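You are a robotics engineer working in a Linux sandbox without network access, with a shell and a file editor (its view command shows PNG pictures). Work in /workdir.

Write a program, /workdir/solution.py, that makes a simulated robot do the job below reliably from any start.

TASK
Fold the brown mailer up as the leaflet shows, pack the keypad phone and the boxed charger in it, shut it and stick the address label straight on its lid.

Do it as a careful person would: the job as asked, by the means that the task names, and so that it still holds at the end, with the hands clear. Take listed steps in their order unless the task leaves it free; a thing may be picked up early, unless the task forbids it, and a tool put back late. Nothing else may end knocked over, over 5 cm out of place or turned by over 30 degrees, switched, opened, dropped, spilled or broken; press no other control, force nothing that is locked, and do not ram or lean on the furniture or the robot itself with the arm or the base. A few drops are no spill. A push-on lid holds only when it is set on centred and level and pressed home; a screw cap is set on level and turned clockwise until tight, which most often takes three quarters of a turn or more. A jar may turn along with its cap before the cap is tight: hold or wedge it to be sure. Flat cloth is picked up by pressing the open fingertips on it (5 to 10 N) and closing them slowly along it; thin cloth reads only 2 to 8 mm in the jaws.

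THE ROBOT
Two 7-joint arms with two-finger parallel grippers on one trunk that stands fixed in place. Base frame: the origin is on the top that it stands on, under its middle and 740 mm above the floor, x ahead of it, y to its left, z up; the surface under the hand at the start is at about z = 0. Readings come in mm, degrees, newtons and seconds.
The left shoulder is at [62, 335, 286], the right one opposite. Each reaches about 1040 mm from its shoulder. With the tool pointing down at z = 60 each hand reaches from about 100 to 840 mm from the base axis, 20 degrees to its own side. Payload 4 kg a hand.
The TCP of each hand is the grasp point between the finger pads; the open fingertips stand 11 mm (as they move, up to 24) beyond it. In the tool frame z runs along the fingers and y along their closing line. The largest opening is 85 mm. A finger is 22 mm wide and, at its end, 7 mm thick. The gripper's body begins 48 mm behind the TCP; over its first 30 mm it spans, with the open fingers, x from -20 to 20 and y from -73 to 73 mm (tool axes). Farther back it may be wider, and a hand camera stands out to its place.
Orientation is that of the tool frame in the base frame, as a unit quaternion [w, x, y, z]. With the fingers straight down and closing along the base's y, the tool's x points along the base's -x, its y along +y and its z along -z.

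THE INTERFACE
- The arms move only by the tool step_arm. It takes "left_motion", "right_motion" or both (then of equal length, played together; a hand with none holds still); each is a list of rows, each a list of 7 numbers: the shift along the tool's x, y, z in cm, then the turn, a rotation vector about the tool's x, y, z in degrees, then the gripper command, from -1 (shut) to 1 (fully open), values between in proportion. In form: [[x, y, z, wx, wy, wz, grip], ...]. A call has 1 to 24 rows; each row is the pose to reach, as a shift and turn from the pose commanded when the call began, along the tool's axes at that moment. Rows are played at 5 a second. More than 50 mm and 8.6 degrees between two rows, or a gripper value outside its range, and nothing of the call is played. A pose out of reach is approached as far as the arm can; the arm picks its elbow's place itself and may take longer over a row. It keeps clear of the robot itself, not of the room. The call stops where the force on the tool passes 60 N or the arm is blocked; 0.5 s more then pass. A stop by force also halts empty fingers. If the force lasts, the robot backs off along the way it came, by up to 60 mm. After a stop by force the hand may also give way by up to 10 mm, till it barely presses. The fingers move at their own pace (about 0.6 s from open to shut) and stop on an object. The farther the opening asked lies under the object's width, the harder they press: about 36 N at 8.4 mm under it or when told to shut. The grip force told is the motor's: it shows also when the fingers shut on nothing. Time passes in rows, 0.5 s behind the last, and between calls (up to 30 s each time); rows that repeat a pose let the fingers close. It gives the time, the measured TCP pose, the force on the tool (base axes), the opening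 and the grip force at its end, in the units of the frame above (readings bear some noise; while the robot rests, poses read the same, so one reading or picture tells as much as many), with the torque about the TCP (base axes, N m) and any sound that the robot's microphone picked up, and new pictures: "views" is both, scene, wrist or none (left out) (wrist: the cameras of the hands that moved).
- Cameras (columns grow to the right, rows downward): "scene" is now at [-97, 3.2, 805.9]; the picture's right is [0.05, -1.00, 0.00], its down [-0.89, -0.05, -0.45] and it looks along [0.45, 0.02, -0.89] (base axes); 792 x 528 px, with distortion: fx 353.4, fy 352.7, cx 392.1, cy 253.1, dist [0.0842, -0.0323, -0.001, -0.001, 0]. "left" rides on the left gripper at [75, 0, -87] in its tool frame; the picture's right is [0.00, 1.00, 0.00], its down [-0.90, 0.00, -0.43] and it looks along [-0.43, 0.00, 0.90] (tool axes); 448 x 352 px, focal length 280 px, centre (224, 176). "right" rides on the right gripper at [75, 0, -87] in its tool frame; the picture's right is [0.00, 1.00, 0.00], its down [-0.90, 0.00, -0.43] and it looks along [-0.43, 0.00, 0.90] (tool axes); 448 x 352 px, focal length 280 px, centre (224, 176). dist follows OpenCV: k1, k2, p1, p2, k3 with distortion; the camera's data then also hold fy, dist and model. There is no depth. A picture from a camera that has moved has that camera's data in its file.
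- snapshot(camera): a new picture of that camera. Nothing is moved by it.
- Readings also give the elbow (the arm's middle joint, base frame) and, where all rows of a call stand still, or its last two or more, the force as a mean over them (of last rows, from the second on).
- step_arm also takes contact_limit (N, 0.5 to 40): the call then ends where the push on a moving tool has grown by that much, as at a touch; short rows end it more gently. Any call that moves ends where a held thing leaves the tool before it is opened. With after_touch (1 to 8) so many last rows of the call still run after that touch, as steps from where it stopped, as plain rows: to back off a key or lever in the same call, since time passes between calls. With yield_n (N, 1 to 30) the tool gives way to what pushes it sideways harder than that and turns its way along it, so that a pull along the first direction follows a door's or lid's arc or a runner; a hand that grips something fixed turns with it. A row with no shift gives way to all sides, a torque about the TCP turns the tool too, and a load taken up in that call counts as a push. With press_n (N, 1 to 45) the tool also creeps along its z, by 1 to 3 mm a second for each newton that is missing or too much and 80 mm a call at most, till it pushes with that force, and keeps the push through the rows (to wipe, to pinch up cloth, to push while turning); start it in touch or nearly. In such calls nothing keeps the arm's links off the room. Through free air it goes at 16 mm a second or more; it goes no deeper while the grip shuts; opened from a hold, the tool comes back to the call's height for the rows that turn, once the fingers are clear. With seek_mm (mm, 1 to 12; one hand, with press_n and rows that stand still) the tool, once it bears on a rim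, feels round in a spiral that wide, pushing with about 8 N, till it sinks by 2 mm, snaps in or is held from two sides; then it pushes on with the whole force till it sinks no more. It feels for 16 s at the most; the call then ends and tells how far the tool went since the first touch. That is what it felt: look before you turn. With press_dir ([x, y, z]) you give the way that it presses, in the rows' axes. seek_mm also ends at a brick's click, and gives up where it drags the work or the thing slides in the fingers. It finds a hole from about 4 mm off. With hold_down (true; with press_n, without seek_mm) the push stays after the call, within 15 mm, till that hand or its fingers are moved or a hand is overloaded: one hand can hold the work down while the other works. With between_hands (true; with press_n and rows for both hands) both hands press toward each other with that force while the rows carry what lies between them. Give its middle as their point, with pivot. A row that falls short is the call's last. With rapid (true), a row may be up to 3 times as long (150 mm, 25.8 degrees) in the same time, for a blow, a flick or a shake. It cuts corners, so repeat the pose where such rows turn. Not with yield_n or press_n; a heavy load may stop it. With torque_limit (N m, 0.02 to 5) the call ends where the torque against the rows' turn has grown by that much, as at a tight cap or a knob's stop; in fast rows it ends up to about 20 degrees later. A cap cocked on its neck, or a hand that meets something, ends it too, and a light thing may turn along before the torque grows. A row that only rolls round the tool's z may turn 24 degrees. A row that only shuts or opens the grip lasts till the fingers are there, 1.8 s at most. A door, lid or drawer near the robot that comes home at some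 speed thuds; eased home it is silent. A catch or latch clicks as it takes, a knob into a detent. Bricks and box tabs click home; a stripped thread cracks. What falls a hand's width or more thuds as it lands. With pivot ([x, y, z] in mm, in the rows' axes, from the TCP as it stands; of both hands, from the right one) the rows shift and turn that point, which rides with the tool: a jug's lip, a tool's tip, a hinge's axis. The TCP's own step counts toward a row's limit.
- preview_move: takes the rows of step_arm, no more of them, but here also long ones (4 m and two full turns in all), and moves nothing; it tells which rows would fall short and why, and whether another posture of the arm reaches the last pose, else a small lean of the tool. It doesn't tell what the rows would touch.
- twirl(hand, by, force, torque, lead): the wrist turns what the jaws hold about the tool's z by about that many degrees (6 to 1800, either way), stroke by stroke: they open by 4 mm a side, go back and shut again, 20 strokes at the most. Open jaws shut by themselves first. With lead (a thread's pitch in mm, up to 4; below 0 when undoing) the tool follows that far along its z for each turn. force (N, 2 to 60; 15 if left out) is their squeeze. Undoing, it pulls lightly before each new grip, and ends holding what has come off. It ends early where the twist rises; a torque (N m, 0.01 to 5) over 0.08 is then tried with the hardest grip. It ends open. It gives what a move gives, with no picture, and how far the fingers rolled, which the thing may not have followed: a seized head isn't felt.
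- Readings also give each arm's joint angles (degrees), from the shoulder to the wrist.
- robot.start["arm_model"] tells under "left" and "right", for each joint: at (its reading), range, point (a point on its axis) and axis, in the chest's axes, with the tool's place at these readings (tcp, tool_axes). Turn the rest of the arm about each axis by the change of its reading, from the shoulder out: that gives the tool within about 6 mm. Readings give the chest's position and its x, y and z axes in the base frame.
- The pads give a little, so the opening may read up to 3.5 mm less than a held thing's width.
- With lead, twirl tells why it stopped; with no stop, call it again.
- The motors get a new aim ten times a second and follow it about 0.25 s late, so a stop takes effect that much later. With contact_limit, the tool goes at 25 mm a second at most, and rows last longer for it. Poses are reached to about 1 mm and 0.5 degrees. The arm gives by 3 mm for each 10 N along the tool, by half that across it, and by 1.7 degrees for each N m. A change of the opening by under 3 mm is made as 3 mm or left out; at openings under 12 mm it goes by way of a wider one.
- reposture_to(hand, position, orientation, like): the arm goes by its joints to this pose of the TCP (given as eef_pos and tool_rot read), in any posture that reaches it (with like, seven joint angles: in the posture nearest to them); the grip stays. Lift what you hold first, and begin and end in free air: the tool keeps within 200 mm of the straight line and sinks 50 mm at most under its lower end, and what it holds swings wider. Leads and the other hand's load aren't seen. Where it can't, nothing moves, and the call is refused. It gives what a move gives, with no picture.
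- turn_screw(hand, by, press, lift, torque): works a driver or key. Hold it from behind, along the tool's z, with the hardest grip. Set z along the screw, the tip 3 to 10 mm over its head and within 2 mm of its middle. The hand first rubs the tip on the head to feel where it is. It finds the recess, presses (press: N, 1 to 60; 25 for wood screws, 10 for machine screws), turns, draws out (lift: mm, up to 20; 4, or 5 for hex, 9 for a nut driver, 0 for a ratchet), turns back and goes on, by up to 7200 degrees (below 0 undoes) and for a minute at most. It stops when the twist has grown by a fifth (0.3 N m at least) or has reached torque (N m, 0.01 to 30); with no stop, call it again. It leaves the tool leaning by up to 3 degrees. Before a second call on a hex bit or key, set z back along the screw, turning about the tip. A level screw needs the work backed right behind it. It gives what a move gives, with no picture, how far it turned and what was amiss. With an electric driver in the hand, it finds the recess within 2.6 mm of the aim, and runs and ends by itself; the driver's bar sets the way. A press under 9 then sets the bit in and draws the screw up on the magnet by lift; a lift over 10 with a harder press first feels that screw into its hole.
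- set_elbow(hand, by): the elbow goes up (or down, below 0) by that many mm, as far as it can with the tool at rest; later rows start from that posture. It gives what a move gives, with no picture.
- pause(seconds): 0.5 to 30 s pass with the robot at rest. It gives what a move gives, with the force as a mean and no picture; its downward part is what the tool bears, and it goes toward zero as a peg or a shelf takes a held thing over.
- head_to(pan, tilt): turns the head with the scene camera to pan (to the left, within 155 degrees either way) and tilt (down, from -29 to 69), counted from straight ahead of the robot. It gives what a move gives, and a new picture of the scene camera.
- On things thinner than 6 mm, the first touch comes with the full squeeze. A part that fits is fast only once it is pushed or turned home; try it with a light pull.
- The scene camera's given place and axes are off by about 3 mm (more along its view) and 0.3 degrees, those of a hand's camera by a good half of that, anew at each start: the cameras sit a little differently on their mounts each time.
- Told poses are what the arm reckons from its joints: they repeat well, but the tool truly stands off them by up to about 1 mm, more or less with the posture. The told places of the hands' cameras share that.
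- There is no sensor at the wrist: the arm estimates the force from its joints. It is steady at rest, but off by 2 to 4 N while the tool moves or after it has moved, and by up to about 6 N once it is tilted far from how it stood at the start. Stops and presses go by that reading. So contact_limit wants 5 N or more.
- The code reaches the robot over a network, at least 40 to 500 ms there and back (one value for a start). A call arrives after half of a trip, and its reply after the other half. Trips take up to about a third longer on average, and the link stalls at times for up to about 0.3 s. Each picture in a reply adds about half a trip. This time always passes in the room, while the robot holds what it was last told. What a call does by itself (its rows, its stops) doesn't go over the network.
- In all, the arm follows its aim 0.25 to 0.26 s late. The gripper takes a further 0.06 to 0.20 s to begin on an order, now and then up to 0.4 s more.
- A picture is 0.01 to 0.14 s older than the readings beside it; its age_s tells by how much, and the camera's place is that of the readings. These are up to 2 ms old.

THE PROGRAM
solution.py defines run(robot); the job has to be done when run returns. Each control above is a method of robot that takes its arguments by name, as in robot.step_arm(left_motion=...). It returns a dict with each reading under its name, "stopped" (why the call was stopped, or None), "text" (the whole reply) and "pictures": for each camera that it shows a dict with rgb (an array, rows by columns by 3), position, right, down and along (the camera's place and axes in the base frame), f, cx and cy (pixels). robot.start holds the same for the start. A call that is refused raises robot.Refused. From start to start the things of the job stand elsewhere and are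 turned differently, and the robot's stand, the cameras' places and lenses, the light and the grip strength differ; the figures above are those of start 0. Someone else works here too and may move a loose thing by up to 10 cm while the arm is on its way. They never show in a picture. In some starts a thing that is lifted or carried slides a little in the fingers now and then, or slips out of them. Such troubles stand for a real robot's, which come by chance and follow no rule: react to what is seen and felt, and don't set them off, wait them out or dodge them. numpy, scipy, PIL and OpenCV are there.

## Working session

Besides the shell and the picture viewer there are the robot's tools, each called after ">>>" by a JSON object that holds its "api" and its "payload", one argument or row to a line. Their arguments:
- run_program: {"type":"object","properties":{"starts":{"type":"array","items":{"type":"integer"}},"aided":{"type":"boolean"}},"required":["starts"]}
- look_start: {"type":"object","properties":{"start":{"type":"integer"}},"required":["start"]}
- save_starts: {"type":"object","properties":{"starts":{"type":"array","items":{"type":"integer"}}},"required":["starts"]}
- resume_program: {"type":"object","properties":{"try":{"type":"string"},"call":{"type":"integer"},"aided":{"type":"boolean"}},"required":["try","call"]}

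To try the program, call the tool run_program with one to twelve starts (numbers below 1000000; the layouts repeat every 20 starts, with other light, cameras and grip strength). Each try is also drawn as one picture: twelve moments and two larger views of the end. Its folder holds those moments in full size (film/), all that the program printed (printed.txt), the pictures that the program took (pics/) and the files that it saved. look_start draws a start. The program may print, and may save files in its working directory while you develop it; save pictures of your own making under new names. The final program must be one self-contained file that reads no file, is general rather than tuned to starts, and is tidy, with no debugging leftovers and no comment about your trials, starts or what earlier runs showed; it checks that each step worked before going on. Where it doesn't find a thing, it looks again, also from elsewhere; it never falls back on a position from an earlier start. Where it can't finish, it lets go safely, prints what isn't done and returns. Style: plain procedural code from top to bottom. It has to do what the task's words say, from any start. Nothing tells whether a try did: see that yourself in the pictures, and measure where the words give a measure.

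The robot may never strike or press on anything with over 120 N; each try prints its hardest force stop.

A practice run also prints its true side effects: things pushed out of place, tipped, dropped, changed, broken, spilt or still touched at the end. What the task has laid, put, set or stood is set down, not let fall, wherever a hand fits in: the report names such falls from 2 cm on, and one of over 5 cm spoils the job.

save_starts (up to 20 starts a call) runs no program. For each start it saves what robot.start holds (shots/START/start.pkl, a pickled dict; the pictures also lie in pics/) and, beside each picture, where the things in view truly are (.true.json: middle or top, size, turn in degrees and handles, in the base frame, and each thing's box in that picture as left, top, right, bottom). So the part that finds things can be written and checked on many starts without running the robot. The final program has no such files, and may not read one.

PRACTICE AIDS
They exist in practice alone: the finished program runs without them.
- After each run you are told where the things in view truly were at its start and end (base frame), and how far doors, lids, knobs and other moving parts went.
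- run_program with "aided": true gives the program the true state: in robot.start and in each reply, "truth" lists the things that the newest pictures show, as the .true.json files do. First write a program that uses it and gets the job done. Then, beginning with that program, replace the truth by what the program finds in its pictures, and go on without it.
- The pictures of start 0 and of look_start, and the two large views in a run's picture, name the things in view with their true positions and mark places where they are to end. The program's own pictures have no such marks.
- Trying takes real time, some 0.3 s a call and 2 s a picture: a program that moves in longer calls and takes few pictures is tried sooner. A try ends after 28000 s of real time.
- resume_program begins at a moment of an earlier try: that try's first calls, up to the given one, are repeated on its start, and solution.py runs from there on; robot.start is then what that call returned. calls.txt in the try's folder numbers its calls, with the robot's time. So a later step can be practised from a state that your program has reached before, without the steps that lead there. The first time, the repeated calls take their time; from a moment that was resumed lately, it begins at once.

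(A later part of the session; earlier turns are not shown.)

```bash
cd /workdir; cat tmp/off.py; echo ----; cat dev/e6.py; echo ----; cat dev/e16.py; echo ----; cat dev/e26.py; echo ----; cat dev/fake.py; echo; cat dev/pr.sh dev/prn.sh; cat tmp/mm.py; echo ---; cat tmp/t4.py
```

```text
import json,glob,pickle,re,time
exec(''.join(open(f).read() for f in sorted(glob.glob('/workdir/dev/p[0-8]_*.py'))))
np.set_printoptions(precision=1,suppress=True,linewidth=200)
STARTS=list(range(20))+[21,41,61,81,101]
def truth(s):
    return {e['name']:e for f in glob.glob(f'/workdir/shots/{s}/pics/*.true.json') for e in json.load(open(f))['things']}
def tsp(T,n): return (*T[n]['centre'][:2],T[n]['yaw'])
def start(s,cal=True):
    st=pickle.load(open(f'/workdir/shots/{s}/start.pkl','rb')); P=st['pictures']
    state.clear(); state.update(reading=st,grey={c:white_balance(p) for c,p in P.items()},mount={c:np.zeros(3) for c in P})
    if cal:
        for h in HANDS: aim_camera(h,P[h])
    return P
def overlay(pic,view,parts,k=2,tint='brown'):
    im=np.ascontiguousarray(pic['rgb'][...,::-1]).copy()
    if 'dist' in pic:
        f=pic['f']; K=lambda fy:np.array([[f,0,pic['cx']-.5],[0,fy,pic['cy']-.5],[0,0,1]]); im=cv2.undistort(im,K(pic['fy']),np.array(pic['dist'],float),None,K(f))
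    im=cv2.convertScaleAbs(im,alpha=min(2.2,220/np.percentile(im,97))); hid=np.isnan(view[tint]); im[hid]=im[hid]*.6+[70,0,0]
    im=cv2.resize(im,None,fx=k,fy=k,interpolation=cv2.INTER_CUBIC)
    m,e=silhouette(view,parts); px=pixels(view,parts.reshape(-1,3))
    for a,b in e: cv2.line(im,tuple(np.int32(((px[a]+.5)*k-.5)*16).tolist()),tuple(np.int32(((px[b]+.5)*k-.5)*16).tolist()),(0,0,255),1,cv2.LINE_AA,4)
    return im
def sheet(ims,cols):
    ims=[cv2.resize(i,ims[0].shape[1::-1]) for i in ims]
    while len(ims)%cols: ims.append(ims[0]*0)
    cv2.imwrite('/workdir/tmp/a.png',np.vstack([np.hstack(ims[i:i+cols]) for i in range(0,len(ims),cols)]))
import gzip
MATS=[(324,0,-45),(436,84,0),(420,36,0),(384,-28,0),(428,28,0),(428,224,0),(432,-168,0),(400,68,-45),(440,24,0),(432,-68,0),(432,24,0),(432,-68,0),(440,-76,0),(428,-72,0),(428,-76,0),(440,24,0),(436,24,0),(432,-172,0),(428,-76,0),(440,124,0)]
def saved(f):
    r=pickle.load(gzip.open(f)); rd=r.get('reading') or {k:v for h in HANDS for k,v in ((h+'_tool_rot',[0,1,0,0]),(h+'_eef_pos',rest_pose(h)[0]),(h+'_width',0),(h+'_elbow',posture(h,*rest_pose(h)[:2])[1]))}; state.update(reading=rd,mount=r['mount'],grey=r['grey']); (c,p),=r['pictures'].items()
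    return r,p,view_of(c,p)
----
MATS=[(324,0,-45),(436,84,0),(420,36,0),(384,-28,0),(428,28,0),(428,224,0),(432,-168,0),(400,68,-45),(440,24,0),(432,-68,0),(432,24,0),(432,-68,0),(440,-76,0),(428,-72,0),(428,-76,0),(440,24,0),(436,24,0),(432,-172,0),(428,-76,0),(440,124,0)]
def run(robot):
    begin(robot); state['mat']=MATS[{400:16,214:0,315:19,434:8,347:6}[state['box'][0]]]
    for h in HANDS: swing(h,rest_pose(h)); rep(h)
    move({h:[rest_pose(h)] for h in HANDS}); snap('scene'); snap('left'); snap('right'); state['charger']=tspot('boxed charger'); state['phone']=tspot('keypad phone'); truebox()
    plan=max(map(plan_end,ENDS),key=lambda p:p[0]); first=plan[1]
    raise_end(plan); truebox(); print('CALL',state['n'])
    slide(choose_spot(0,range(-45,31,15),RIMS['blank'],lid_stances()),RIMS[first],first); truebox(); print('CALL',state['n'])
    raise_end(plan_end([n for n in ENDS if n!=first][0])); truebox(); print('CALL',state['n'])
    raise_lid(); truebox(); print('CALL',state['n'])
    slide(choose_spot(90,range(-30,21,10),RIMS['lid up'],side_stances()),RIMS['lid up'],'front wall'); snap('scene'); print('CALL',state['n'])
----
def run(robot):
    begin(robot,330); state.update(mat=(440,124,0),box=(420,37,92),label=(203,-204,-124))
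    state.pop('phone',0); state.pop('charger',0)
    h='right'; R=tool(180)
    move({h:[box(tips([-15,-42,110],R))]})
    def precise(tag):
        snap('left',tag); print({k:TR[k]['now'] for k in ('lid','tuck flap','back wall','front wall') if k in TR})
    for z in (85,80,75,70,66,62,58,54,50):
        move({h:[box(tips([-15,-42,z],R))]},mm=5); pause(0.5); rep(h); precise('')
    move({h:[box(tips([-15,-42,100],R))]},mm=10); precise('free')
    move({h:[box(tips([-15,-42,60],R))]},mm=10); pause(25); rep(h)
    move({h:[box(tips([-15,-42,100],R))]},mm=10); precise('free'); pause(3); precise('free')
----
def run(robot):
    begin(robot); state['keep']=1; P=robot.start['pictures']
    state['grey']={c:white_balance(p) for c,p in P.items()}
    for h in HANDS: aim_camera(h,P[h])
    for h in ('right','left'): swing(h,rest_pose(h))
    move({h:[rest_pose(h)] for h in HANDS}); look('scene','left','right')
    fly({'left':[(vec(300,430,290),tool(20),0)],'right':[(vec(330,-420,290),tool(-20),0)]}); look('scene','left','right')
----
"""dry run: checks row limits and prints the duration"""
import pickle, json, sys, runpy, numpy as np, os
from scipy.spatial.transform import Rotation as Rot
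os.chdir('/workdir/tmp')
s=int(sys.argv[1]) if len(sys.argv)>1 else 16
class R:
    def __init__(o):
        o.start=pickle.load(open(f'/workdir/shots/{s}/start.pkl','rb')); o.start['truth']=json.load(open(f'/workdir/shots/{s}/pics/000_scene.true.json'))['things']; o.t=0; o.n=0
    def step_arm(o,**k):
        for h in ('left','right'):
            m=k.get(h+'_motion')
            if m is None: continue
            a=np.array([[0]*7]+m); r=Rot.from_rotvec(np.radians(a[:,3:6])); f=3 if k.get('rapid') else 1
            assert np.linalg.norm(np.diff(a[:,:3],axis=0),axis=1).max()<5*f and np.degrees((r[:-1].inv()*r[1:]).magnitude()).max()<8.6*f and len(m)<=24
            n=len(m)
        o.t+=n*.2+.8; o.n+=1
        return dict(o.start,text='',time=round(o.t,1))
    def pause(o,seconds): o.t+=seconds+.3; return dict(o.start,text='',time=o.t)
    def snapshot(o,camera): o.t+=.4; return o.start
    def __getattr__(o,n): return lambda **k: dict(o.start,text='')
r=R(); runpy.run_path('/workdir/solution.py')['run'](r); print('dry ok',r.n,'moves',round(r.t),'s')

#!/bin/bash
d=$(ls -d /workdir/runs/* | tail -1); echo $d; cat $(find $d -name log.txt) | cut -c1-200 | sed -E 's/(L|R)(FE|BE|OW)=(89|90) //g; s/(L|R)(IW|WT)=(8[0-9]|9[0-9]) //g; s/FW=90 //'; date
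#!/bin/bash
for d in $(ls -d /workdir/runs/* | tail -$1); do echo "== $d"; cat $d/log.txt | grep -v ' swing ' | cut -c1-200 | sed -E 's/(L|R)(FE|BE|OW)=(89|90) //g; s/(L|R)(IW|WT)=(8[0-9]|9[0-9]) //g; s/FW=90 //' | tail -${2:-1000}; done; date
import cv2,numpy as np,glob,sys
# mm.py cols scale crop run:cam:idx,idx ...
cols,sc=int(sys.argv[1]),float(sys.argv[2]); crop=None if sys.argv[3]=='-' else [int(x) for x in sys.argv[3].split(',')]
ims=[]
for a in sys.argv[4:]:
    run,cam,idx=a.split(':',2); d=sorted(glob.glob(f'/workdir/runs/{run}'))[-1]
    f=sorted(glob.glob(f'{d}/pics/*_{cam}.png'))
    f=[f[int(i)] for i in idx.split(',')] if ':' not in idx else f[slice(*[int(x) if x else None for x in idx.split(':')])]
    for x in f:
        im=cv2.imread(x)
        if crop: im=im[crop[1]:crop[3],crop[0]:crop[2]]
        im=cv2.convertScaleAbs(im,alpha=min(2.2,200/max(1,np.percentile(im,95))))
        im=cv2.resize(im,None,fx=sc,fy=sc,interpolation=cv2.INTER_CUBIC if sc>1 else cv2.INTER_AREA)
        if ims and im.shape!=ims[0].shape: im=cv2.resize(im,ims[0].shape[1::-1])
        cv2.putText(im,x.split('/')[-3][-7:]+' '+x.split('/')[-1][:-4],(4,14),0,0.45,(0,255,255),1); ims.append(im)
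while len(ims)%cols: ims.append(ims[0]*0)
cv2.imwrite('/workdir/tmp/a.png',np.vstack([np.hstack(ims[i:i+cols]) for i in range(0,len(ims),cols)]))
---
exec(open('/workdir/tmp/off.py').read())
_print=print
def print(*a): pass
import sys
for s in STARTS[int(sys.argv[1]):25:2]:
    P=start(s); T=truth(s); V=[view_of(c,P[c]) for c in ('scene','left','right')]; out=f'{s:2d}'; t0=time.time()
    sc,m=find('mat',V,(400,0),(160,320)); e=np.array(m)-MATS[s%20]; e[2]=wrap(e[2],180); out+=f' M {sc:.2f} {e.round()} t{time.time()-t0:.0f}'
    fs=sorted(glob.glob(f'runs/048_start{s}/look*.pkl'))[:3]
    if fs:
      S=[saved(f) for f in fs]; V=[x[2] for x in S]; state['mat']=MATS[s]; state['label']=tsp(T,'address label')
      for n,k,c,x in (('label','address label',(300,-320),(250,280)),('phone','keypad phone',(340,280),(300,440)),('charger','boxed charger',(340,280),(300,440))):
        T.update({e['name']:e for x in S for e in x[0]['truth']})
        sc,p=find(n,V,c,x,furniture()[:3]); e=np.array(p)-tsp(T,k) if k in T else np.array([999.,0,0]); e[2]=wrap(e[2],THINGS[n][3].stop); out+=f' {n[0].upper()} {sc:.2f} {e}'
    _print(out,f't{time.time()-t0:.0f}',flush=True)
```

```bash
cd /workdir; ls runs | tail -30; ls runs/035_start19 runs/048_start0; cat runs/035_start19/log.txt | cut -c1-230 | head -70
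```

```text
040_start1
041_start1
043_start1
043_start101
043_start21
043_start41
043_start61
043_start81
044_start1
044_start101
044_start21
044_start41
044_start61
044_start81
045_start61
046_start61
047_start0
047_start10
047_start15
047_start9
048_start0
048_start12
048_start16
048_start17
048_start18
048_start2
048_start3
048_start5
048_start6
048_start7
runs/035_start19:
calls.txt
film
film.png
log.txt
pics
printed.txt
solution.py

runs/048_start0:
calls.txt
film
film.png
log.txt
look004.pkl
look005.pkl
look006.pkl
pics
printed.txt
solution.py
#333 right tip [-14.7 -42. 84.8] F [0.3 0.3 0.6] w 0.0 q [ 47 42 10 84 -9 55 -122] t 532.7
#334 snap left BW=91 FW=89 LIW=98 LLW=94 LOW=90 LWT=82 lid=78 RIW=87 RLW=93 ROW=90 RWT=92 TF=99 | [420.0, 37.0, 2.0] 92.0 t0
{'lid': 78.5, 'tuck flap': 99.1, 'back wall': 91.2, 'front wall': 89.0}
#336 right tip [-14.4 -42.1 79.9] F [ 0.6 -0.2 1.3] w 0.0 q [ 47 42 10 84 -9 55 -122] t 534.6
#337 snap left BW=91 FW=89 LIW=98 LLW=94 LOW=90 LWT=82 lid=81 RIW=87 RLW=93 ROW=90 RWT=92 TF=98 | [420.0, 37.0, 2.0] 92.0 t0
{'lid': 80.7, 'tuck flap': 97.6, 'back wall': 91.2, 'front wall': 89.2}
#339 right tip [-14.4 -41.6 74.5] F [0.6 0.4 0.9] w 0.0 q [ 47 43 10 84 -9 54 -122] t 536.5
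#340 snap left BW=91 FW=89 LIW=98 LLW=94 LOW=90 LWT=82 lid=84 RIW=87 RLW=93 ROW=90 RWT=92 TF=95 | [420.0, 37.0, 2.0] 92.0 t0
{'lid': 83.8, 'tuck flap': 95.3, 'back wall': 91.2, 'front wall': 89.3}
#342 right tip [-14.4 -41.9 69.7] F [ 1.3 -0. 1.2] w 0.0 q [ 47 43 10 85 -9 53 -122] t 538.4
#343 snap left BW=91 FW=89 LIW=98 LLW=94 LOW=90 LWT=81 lid=86 RIW=87 RLW=93 ROW=90 RWT=92 TF=93 | [420.0, 37.0, 2.0] 92.0 t0
{'lid': 86.5, 'tuck flap': 93.0, 'back wall': 91.2, 'front wall': 89.3}
#345 right tip [-14.4 -42. 66.4] F [ 0.6 -0.1 1.7] w 0.0 q [ 47 43 10 85 -9 53 -122] t 540.3
#346 snap left BW=91 FW=89 LIW=98 LLW=94 LOW=90 LWT=81 lid=89 RIW=87 RLW=93 ROW=90 RWT=92 TF=91 | [420.0, 37.0, 2.0] 92.0 t0
{'lid': 88.7, 'tuck flap': 91.0, 'back wall': 91.1, 'front wall': 89.2}
#348 right tip [-14.5 -42.1 62.3] F [0.5 0.1 1.8] w 0.0 q [ 47 44 10 85 -9 52 -122] t 542.2
#349 snap left BW=91 FW=89 LIW=98 LLW=94 LOW=90 LWT=81 lid=91 RIW=87 RLW=93 ROW=90 RWT=92 TF=88
{'lid': 91.2, 'tuck flap': 88.4, 'back wall': 91.1, 'front wall': 89.2}
#351 right tip [-14.5 -42.1 61.7] F [-0.4 1.8 7.6] w 0.0 q [ 47 44 10 85 -9 52 -122] t 544.1
#352 snap left BW=91 FW=89 LIW=98 LLW=94 LOW=90 LWT=81 lid=91 RIW=87 RLW=93 ROW=90 RWT=92 TF=88
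{'lid': 91.4, 'tuck flap': 88.2, 'back wall': 91.2, 'front wall': 89.2}
#354 right tip [-14.4 -42.2 61.5] F [-2.4 4. 15.4] w 0.0 q [ 47 44 10 85 -9 52 -122] t 546.1
#355 snap left BW=91 FW=89 LIW=98 LLW=94 LOW=90 LWT=81 lid=91 RIW=87 RLW=93 ROW=90 RWT=92 TF=88
{'lid': 91.3, 'tuck flap': 88.3, 'back wall': 91.2, 'front wall': 89.2}
#357 right tip [-14.3 -42.4 61.4] F [-3.3 4.7 22.1] w 0.0 q [ 47 44 10 85 -9 52 -122] t 548.0
#358 snap left BW=91 FW=89 LIW=98 LLW=94 LOW=90 LWT=81 lid=91 RIW=87 RLW=93 ROW=90 RWT=92 TF=88
{'lid': 91.3, 'tuck flap': 88.3, 'back wall': 91.2, 'front wall': 89.2}
#360 snap left free BW=91 FW=89 LIW=98 LLW=94 LOW=90 LWT=81 lid=91 RIW=87 RLW=93 ROW=90 RWT=92 TF=88
{'lid': 91.2, 'tuck flap': 88.4, 'back wall': 91.2, 'front wall': 89.2}
#362 right tip [-14.5 -41.9 61.7] F [-0.3 0.6 4.9] w 0.0 q [ 47 44 10 85 -10 52 -122] t 576.6
#364 snap left free BW=91 FW=89 LIW=98 LLW=94 LOW=90 LWT=81 lid=91 RIW=87 RLW=93 ROW=90 RWT=92 TF=88
{'lid': 91.2, 'tuck flap': 88.4, 'back wall': 91.2, 'front wall': 89.2}
#366 snap left free BW=91 FW=89 LIW=98 LLW=94 LOW=90 LWT=81 lid=91 RIW=87 RLW=93 ROW=90 RWT=92 TF=88
{'lid': 91.2, 'tuck flap': 88.4, 'back wall': 91.2, 'front wall': 89.2}
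```

View /workdir/start0/pics/000_scene.png

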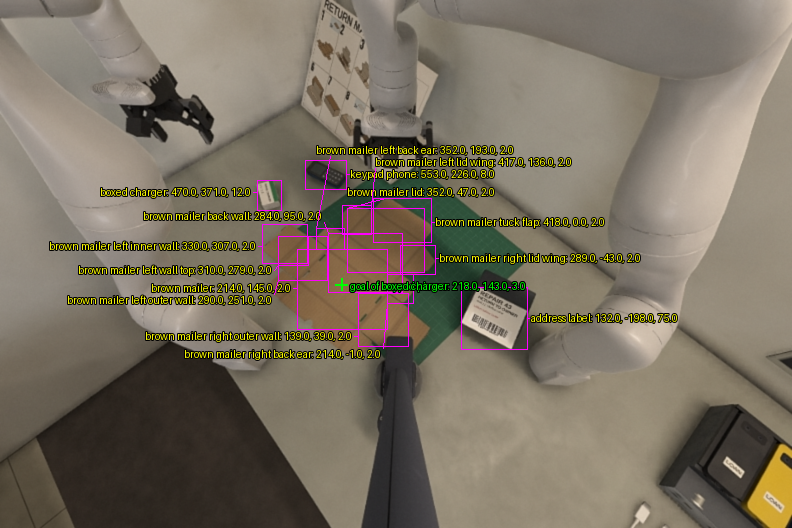

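```bash
cd /workdir; for r in 030 031 032 033; do echo == $r; grep -E 'free|nudged|heard|seated|left the|CALL|hold |down |gripped|pushed|behind' runs/${r}_start19/log.txt | cut -c1-190 | sed -E 's/ q \[.*\]//; s/FW=90 //' | head -34; done
```

```text
== 030
#166 step_arm ['heard: click, click']
#166 seated right tip [-94. -4.2 67.2] F [-4.4 7.6 31.2] w 0.0 t 266.4
CALL 168
#180 snap right free BW=88 FW=91 LFE=90 LIW=97 LLW=95 LWT=82 | [416.0, 28.0, 2.0] 91.0 t0
== 031
#192 hold right tip [-30.1 -55.9 27.3] F [-1.8 1.4 12.9] w 2.8 t 308.4
#199 snap left free LFE=90 LIW=97 LOW=90 LWT=82 RFE=93 | [419.0, 32.0, 2.0] 91.0 t0
#205 snap left free LBE=90 LFE=90 LIW=97 LOW=90 LWT=82 RBE=94 RFE=93 | [419.0, 31.0, 2.0] 91.0 t0
CALL 205
#210 down right tip [-31.9 -54.4 25.2] F [ 0.7 -0.4 7.1] w 2.8 t 338.3
#216 snap left free BW=89 LFE=90 LIW=97 LLW=95 LOW=90 LWT=82 RFE=92 | [419.0, 36.0, 2.0] 91.0 t0
CALL 216
#227 seated left tip [93.9 -4.4 66.4] F [ 1.8 5.2 33.3] w 0.0 t 360.8
CALL 229
#241 snap left free BW=88 FW=91 LFE=90 LIW=97 LLW=94 LOW=90 LWT=82 lid=3 RIW=50 RLW=52 RWT=64 | [421.0, 34.0, 2.0] 91.0 t1
#247 snap left free BW=86 LBE=90 LFE=90 LIW=98 LLW=94 LOW=90 LWT=82 RFE=90 RLW=40 TF=83 | [419.0, 35.0, 2.0] 91.0 t0
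CALL 252
#261 gripped left tip [438.7 136.9 7.5] F [-0.9 -1.2 -0.4] w 46.9 t 441.3
#266 down left tip [-27.9 1.1 22.9] F [-0.4 0.3 -1.1] w 46.9 t 454.1
#272 behind left tip [ -0.4 -36.9 8.2] F [-0.5 -1. 0.8] w 0.0 t 464.4
#273 pushed left tip [-0.5 -3.2 9.4] F [-0.4 -2.7 -0.2] w 0.0 t 466.0
CALL 276
#280 gripped left tip [475.6 -4.7 9.6] F [-0.2 -0. -0.8] w 72.8 t 476.0
#286 down left tip [ 0.2 -20.5 13.5] F [1. 0.4 0.8] w 72.8 t 485.2
CALL 290
== 032
#229 step_arm ['heard: click, click']
#229 seated left tip [93.3 -5. 66.4] F [ 1.7 6.3 33.6] w 0.0 t 360.8
CALL 231
#243 snap left free BW=89 LIW=97 LLW=95 LOW=90 LWT=82 RBE=90 RFE=90 RLW=97 ROW=90 RWT=92 | [419.0, 35.0, 2.0] 91.0 t0
#249 snap left free BW=89 LBE=90 LIW=98 LLW=95 LOW=90 LWT=82 RFE=90 RIW=87 RLW=97 TF=83 | [419.0, 34.0, 2.0] 91.0 t0
CALL 254
#263 gripped left tip [438.6 135.3 7.2] F [ 0.9 -0.1 -0.7] w 46.9 t 442.3
#268 down left tip [-28.2 0.8 23.1] F [-0.4 -1.6 0.9] w 46.9 t 455.9
#274 behind left tip [ 0.5 -37.2 9.2] F [-0.4 -1.1 -0.1] w 0.0 t 466.4
#275 pushed left tip [ 0.1 -4. 10. ] F [ 1. -1. -0.2] w 0.0 t 467.9
CALL 278
#282 gripped left tip [474. -7.5 9.6] F [-0.7 -1. -1.4] w 73.1 t 478.0
#288 down left tip [ 0.3 -20.9 12.9] F [-2.1 -1.6 -0.4] w 73.1 t 486.8
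CALL 292
#309 step_arm ['stopped in row 4 (right hand): the held thing left the tool; the commanded pose is now the measured one']
== 033
#263 gripped left tip [438.5 135.3 7.2] F [-1. 0.5 -1.8] w 47.2 t 443.7
#268 down left tip [-28. 0.8 23. ] F [-0.6 -1.7 0.2] w 47.2 t 456.7
#274 behind left tip [ -0.2 -36.7 8.7] F [ 0.4 1. -0.3] w 0.0 t 467.8
#275 pushed left tip [ 0.6 -2.9 8.7] F [-1.6 0.4 -0.1] w 0.0 t 470.1
CALL 278
#282 gripped left tip [472.8 -15.3 9.5] F [-0.9 -0.3 1.2] w 72.8 t 480.8
#288 down left tip [ 0.3 -20.3 12.9] F [ 0.3 -1.3 -0.3] w 72.8 t 490.2
CALL 292
#327 snap right free BW=91 FW=91 LIW=98 LLW=95 LOW=90 LWT=82 lid=52 RIW=87 RLW=94 ROW=90 RWT=92 TF=67 | [420.0, 37.0, 2.0] 92.0 t0
#330 snap right free BW=91 FW=91 LIW=98 LLW=94 LOW=90 LWT=82 lid=52 RIW=87 RLW=94 ROW=90 RWT=92 TF=67 | [420.0, 37.0, 2.0] 92.0 t0
```

```bash
cd /workdir; grep -lE 'peeled' runs/*/log.txt | head -20; f=$(grep -lE 'spot ' runs/0[12]*/log.txt | tail -4); for x in $f; do echo == $x; grep -E 'plan|preload|peeled|free|spot|slide|CALL' $x | cut -c1-170 | sed -E 's/ q \[.*\]//' | head -22; done | tail -60
```

```text
runs/014_start16/log.txt
runs/016_start16/log.txt
runs/017_start16/log.txt
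runs/017_start19/log.txt
runs/018_start19/log.txt
runs/019_start19/log.txt
runs/020_start19/log.txt
runs/021_start19/log.txt
runs/022_start19/log.txt
runs/024_start19/log.txt
runs/025_start19/log.txt
runs/045_start61/log.txt
runs/046_start61/log.txt
runs/047_start0/log.txt
runs/047_start10/log.txt
runs/047_start15/log.txt
runs/047_start9/log.txt
#14 preload left tip [ 62.1 -125.7 0.3] F [ 1. -15.2 7.4] w 0.0 t 31.5
#15 peeled left tip [ 60.5 -108.8 41.4] F [ -2.4 -16.8 8.9] w 0.0 t 34.3
#18 snap left free FW=16 | [405.0, 35.0, 2.0] -102.0 t0
#23 snap left free FW=80 | [405.0, 35.0, 2.0] -102.0 t0
CALL 24
spot [410. -75. 0.] room 23 loose 50
slide left cost 688 hard 23 soft 68
CALL 40
plan flap left [-62. 221.4 1.5] cam [1. 0.] lean 0.3 hold cam [ 0.5 -0.7] up [ 0. -0.5] room 27 score 22
#49 preload left tip [-61.7 283. 0.4] F [ 1.1 15. 7. ] w 0.0 t 102.5
#50 peeled left tip [-61.9 267.4 37.7] F [-1.4 17.7 11.3] w 0.0 t 105.3
#53 snap left free TF=17 | [410.0, -77.0, 2.0] 0.0 t0
#58 snap left free TF=74 | [410.0, -77.0, 2.0] 0.0 t0
CALL 59
#68 preload left tip [ 0.1 225.7 4. ] F [-0.8 6.3 3.4] w 0.0 t 136.3
#69 peeled left tip [ 0.6 188.7 102.8] F [-2.1 -1. -0.6] w 0.0 t 139.9
#72 snap left free FW=80 TF=81 | [410.0, -77.0, 2.0] 0.0 t0
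#77 snap left free FW=80 TF=81 | [411.0, -78.0, 2.0] 0.0 t0
CALL 78
spot [335. 165. 80.] room 37 loose 29
== runs/017_start19/log.txt
plan front wall right [ 28. -54. 1.5] cam [ 0. -1.] lean -0.3 hold cam [0.4 0.8] up [0.5 0.2] room 28 score 17
plan flap right [ 62. 221.4 1.5] cam [1. 0.] lean -0.0 hold cam [ 0.4 -0.8] up [ 0.5 -0.2] room -56 score -61
#15 preload right tip [ 28.3 -127.9 0.4] F [ 2.2 -11.1 0.5] w 0.0 t 35.7
#16 peeled right tip [ 26.9 -111. 43.1] F [ -2.6 -12.2 4.4] w 0.0 t 38.2
#19 snap right free FW=16 | [313.0, 218.0, 2.0] 64.0 t0
#24 snap right free FW=80 | [313.0, 218.0, 2.0] 64.0 t0
CALL 25
spot [395. 0. 0.] room 37 loose 39
slide left cost 737 hard 19 soft 127
CALL 40
plan flap left [-28. 221.4 1.5] cam [1. 0.] lean 0.3 hold cam [ 0.5 -0.7] up [ 0. -0.5] room 28 score 22
#48 preload left tip [-28.2 284.9 0.2] F [ 2.7 19.7 2. ] w 0.0 t 85.8
#49 peeled left tip [-28. 259.1 35.6] F [ 0.1 0.1 -1.8] w 0.0 t 88.3
#52 snap left free FW=80 TF=5 | [397.0, 0.0, 2.0] 0.0 t0
#57 snap left free FW=80 TF=82 | [396.0, -1.0, 2.0] 0.0 t0
CALL 58
#68 preload left tip [ 0.1 226.9 2.6] F [-1. 6.2 -1.7] w 0.0 t 118.3
#69 peeled left tip [ -0.8 189.1 103.1] F [0.8 0.2 0.9] w 0.0 t 120.9
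#72 snap left free FW=80 TF=82 | [396.0, -1.0, 2.0] 0.0 t0
#77 snap left free FW=80 TF=82 | [397.0, -1.0, 2.0] 0.0 t0
CALL 78
spot [410. 30. 90.] room 32 loose 46
== runs/018_start19/log.txt
#71 snap left free BW=11 FW=80 TF=78 | [396.0, 0.0, 2.0] 0.0 t0
#77 snap left free BW=36 FW=80 lid=2 TF=82 | [397.0, 0.0, 2.0] 0.0 t0
CALL 78
spot [410. 30. 90.] room 32 loose 46
slide left cost 106 hard 28 soft 190
CALL 92
#103 snap right free BW=79 FW=80 TF=82 | [412.0, 31.0, 2.0] 91.0 t0
CALL 105
CALL 109
#115 snap right free BW=79 FW=72 LFE=89 | [412.0, 30.0, 2.0] 91.0 t0
#121 snap right free BW=68 FW=72 LBE=86 LFE=89 | [413.0, 29.0, 2.0] 90.0 t0
CALL 121
#124 preload right tip [-234.3 -0.6 -0.1] F [-9.5 -0.4 8.9] w 0.0 t 213.9
#125 peeled right tip [-197.6 -0. 80.9] F [-0.4 -0.5 -1.5] w 0.0 t 216.4
#128 snap right free BW=68 FW=72 LIW=-2 LWT=2 | [413.0, 29.0, 2.0] 90.0 t0
#141 snap right free BW=68 FW=73 LBE=86 LFE=89 LWT=2 | [413.0, 29.0, 2.0] 90.0 t0
```

```bash
cd /workdir; for r in 025 026 027; do echo == $r; grep -E 'snap|CALL|heard' runs/${r}_start19/log.txt | cut -c1-150 | sed -E 's/ q \[.*\]//; s/FW=90 //' | tail -22; done; grep -n "LOW\|ROW" runs/031_start19/log.txt | sed -n '5,12p' | cut -c1-150; cat runs/035_start19/printed.txt; tail -3 runs/035_start19/calls.txt | cut -c1-200
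```

```text
== 025
#125 snap right BW=71 FW=75 LBE=89 LFE=90 LIW=45 LWT=10 | [413.0, 29.0, 2.0] 90.0 t0
#127 snap right free BW=71 FW=75 LIW=18 LWT=2 | [413.0, 29.0, 2.0] 90.0 t0
#129 snap right BW=71 FW=74 LBE=95 LFE=96 LIW=42 LOW=92 LWT=14 | [413.0, 29.0, 2.0] 90.0 t0
#131 snap right BW=71 FW=74 LBE=103 LFE=106 LIW=69 LOW=94 LWT=17 | [413.0, 29.0, 2.0] 90.0 t0
#133 snap right BW=71 FW=74 LBE=91 LFE=91 LIW=107 LOW=91 LWT=16 | [413.0, 29.0, 2.0] 90.0 t0
#135 snap right BW=71 FW=74 LBE=90 LFE=90 LIW=121 LOW=90 LWT=23 | [413.0, 29.0, 2.0] 90.0 t0
#137 snap right BW=71 FW=75 LBE=89 LFE=89 LIW=120 LOW=90 LWT=28 | [413.0, 29.0, 2.0] 90.0 t0
#139 snap right BW=71 FW=75 LBE=89 LFE=89 LIW=118 LOW=90 LWT=33 | [413.0, 29.0, 2.0] 90.0 t0
#141 snap right BW=71 FW=75 LBE=89 LFE=90 LIW=117 LOW=90 LWT=37 | [413.0, 29.0, 2.0] 90.0 t0
#143 snap right BW=71 FW=75 LBE=89 LFE=90 LIW=116 LOW=90 LWT=40 | [413.0, 29.0, 2.0] 90.0 t0
#146 snap right open BW=72 FW=76 LBE=89 LFE=89 LIW=111 LOW=89 LWT=36 | [413.0, 28.0, 2.0] 90.0 t0
#148 snap right free BW=72 FW=76 LBE=86 LFE=89 LIW=68 LOW=49 LWT=20 | [413.0, 28.0, 2.0] 90.0 t0
#150 snap right free BW=72 FW=76 LBE=86 LFE=89 LIW=67 LOW=49 LWT=20 | [414.0, 28.0, 2.0] 90.0 t0
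== 026
#112 snap right BW=75 | [413.0, 30.0, 2.0] 91.0 t0
#115 snap right BW=75 LFE=158 | [413.0, 30.0, 2.0] 91.0 t0
#118 snap right free BW=75 LFE=91 | [413.0, 30.0, 2.0] 91.0 t0
#121 snap right BW=70 LBE=155 LFE=91 | [414.0, 30.0, 2.0] 91.0 t0
#124 snap right free BW=69 LBE=89 LFE=91 | [414.0, 30.0, 2.0] 91.0 t0
CALL 124
#127 snap right BW=69 FW=72 LBE=88 LFE=91 | [411.0, 33.0, 9.0] 90.0 t8
#130 snap right BW=69 LBE=88 LFE=91 LIW=3 LOW=2 LWT=4 | [414.0, 36.0, 2.0] 90.0 t0
#132 snap right BW=69 LBE=88 LFE=91 LIW=22 LOW=14 LWT=35 | [415.0, 34.0, 2.0] 90.0 t0
#134 snap right BW=69 LBE=88 LFE=91 LIW=18 LOW=81 LWT=43 | [415.0, 34.0, 2.0] 90.0 t0
#136 snap right BW=69 LBE=89 LFE=91 LIW=22 LOW=86 LWT=69 | [415.0, 34.0, 2.0] 90.0 t0
#138 snap right BW=69 LBE=88 LFE=91 LIW=70 LOW=87 LWT=55 | [415.0, 33.0, 2.0] 90.0 t0
== 027
#115 snap right BW=78 LFE=161 | [413.0, 30.0, 2.0] 91.0 t0
#118 snap right free BW=78 LFE=93 | [414.0, 29.0, 2.0] 91.0 t0
#121 snap right BW=74 LBE=156 LFE=93 | [414.0, 29.0, 2.0] 91.0 t0
#124 snap right free BW=72 LBE=89 LFE=93 | [414.0, 30.0, 2.0] 91.0 t0
CALL 124
#127 snap right BW=72 FW=63 LBE=89 LFE=93 | [416.0, 30.0, 18.0] 91.0 t11
#130 snap right BW=72 LBE=89 LFE=93 LIW=5 LOW=8 LWT=5 | [416.0, 29.0, 2.0] 91.0 t0
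#132 snap right BW=72 LBE=89 LFE=93 LIW=5 LOW=74 LWT=6 | [417.0, 29.0, 2.0] 91.0 t0
#135 snap right free BW=72 FW=91 LBE=89 LFE=93 | [417.0, 28.0, 2.0] 91.0 t0
#139 snap right nudged BW=82 FW=91 LFE=93 LLW=2 lid=2 | [417.0, 28.0, 2.0] 91.0 t0
CALL 139
#142 snap right BW=82 FW=91 LBE=91 LFE=93 LIW=13 LLW=2 LOW=90 LWT=40 | [416.0, 28.0, 2.0] 91.0 t0
#144 snap right BW=82 FW=91 LBE=90 LFE=93 LIW=13 LLW=2 LOW=90 LWT=74 | [416.0, 29.0, 2.0] 91.0 t0
#146 snap right BW=83 LBE=90 LFE=93 LIW=35 LLW=2 LOW=90 LWT=81 | [416.0, 29.0, 2.0] 91.0 t0
#148 snap right BW=83 LBE=90 LFE=93 LIW=60 LLW=2 LOW=90 LWT=87 lid=2 | [416.0, 29.0, 2.0] 91.0 t0
#150 snap right BW=83 LBE=89 LFE=92 LIW=76 LLW=2 LOW=89 LWT=88 | [416.0, 28.0, 2.0] 91.0 t0
#152 snap right BW=82 LBE=90 LFE=90 LIW=110 LOW=90 LWT=70 | [416.0, 28.0, 2.0] 91.0 t0
#154 snap right BW=82 LBE=90 LFE=90 LIW=110 LOW=90 LWT=70 | [416.0, 28.0, 2.0] 91.0 t0
#156 snap right BW=82 LBE=90 LFE=90 LIW=104 LOW=90 LWT=76 | [416.0, 28.0, 2.0] 91.0 t0
#159 snap right open BW=82 FW=91 LBE=90 LFE=90 LIW=102 LOW=90 LWT=77 | [417.0, 29.0, 2.0] 91.0 t0
#161 snap right free BW=82 FW=91 LBE=90 LFE=90 LIW=102 LOW=90 LWT=77 | [416.0, 28.0, 2.0] 91.0 t0
#163 snap right free BW=82 FW=91 LBE=90 LFE=90 LIW=102 LOW=90 LWT=77 | [416.0, 28.0, 2.0] 91.0 t0
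11:#205 snap left free FW=90 LBE=90 LFE=90 LIW=97 LOW=90 LWT=82 RBE=94 RFE=93 | [419.0, 31.0, 2.0] 91.0 t0
14:#208 snap left BW=89 FW=90 LFE=90 LIW=97 LLW=95 LOW=90 LWT=82 RFE=93 | [421.0, 33.0, 45.0] 91.0 t17
16:#211 snap left BW=89 FW=90 LFE=90 LIW=97 LLW=95 LOW=90 LWT=82 RIW=5 ROW=9 RWT=6 | [419.0, 35.0, 2.0] 91.0 t0
18:#213 snap left FW=90 LBE=90 LFE=90 LIW=97 LOW=90 LWT=82 RFE=92 RIW=6 ROW=75 RWT=6 | [419.0, 35.0, 2.0] 91.0 t0
19:#216 snap left free BW=89 FW=90 LFE=90 LIW=97 LLW=95 LOW=90 LWT=82 RFE=92 | [419.0, 36.0, 2.0] 91.0 t0
22:#223 snap left FW=90 LFE=90 LIW=97 LOW=90 LWT=82 RBE=89 RFE=89 RIW=81 ROW=89 RWT=85 | [420.0, 36.0, 2.0] 91.0 t0
24:#229 snap left FW=90 LFE=90 LIW=97 LOW=90 LWT=82 RBE=90 RFE=90 RIW=44 ROW=50 RWT=56 | [420.0, 35.0, 2.0] 91.0 t0
29:#236 snap left FW=91 LFE=90 LIW=97 LOW=90 LWT=82 lid=3 RBE=90 RIW=49 RLW=93 RWT=63 TF=78 | [418.0, 27.0, 4.0] 94.0 t1
364 578.0 s snapshot
365 581.6 s pause
366 581.7 s snapshot
```

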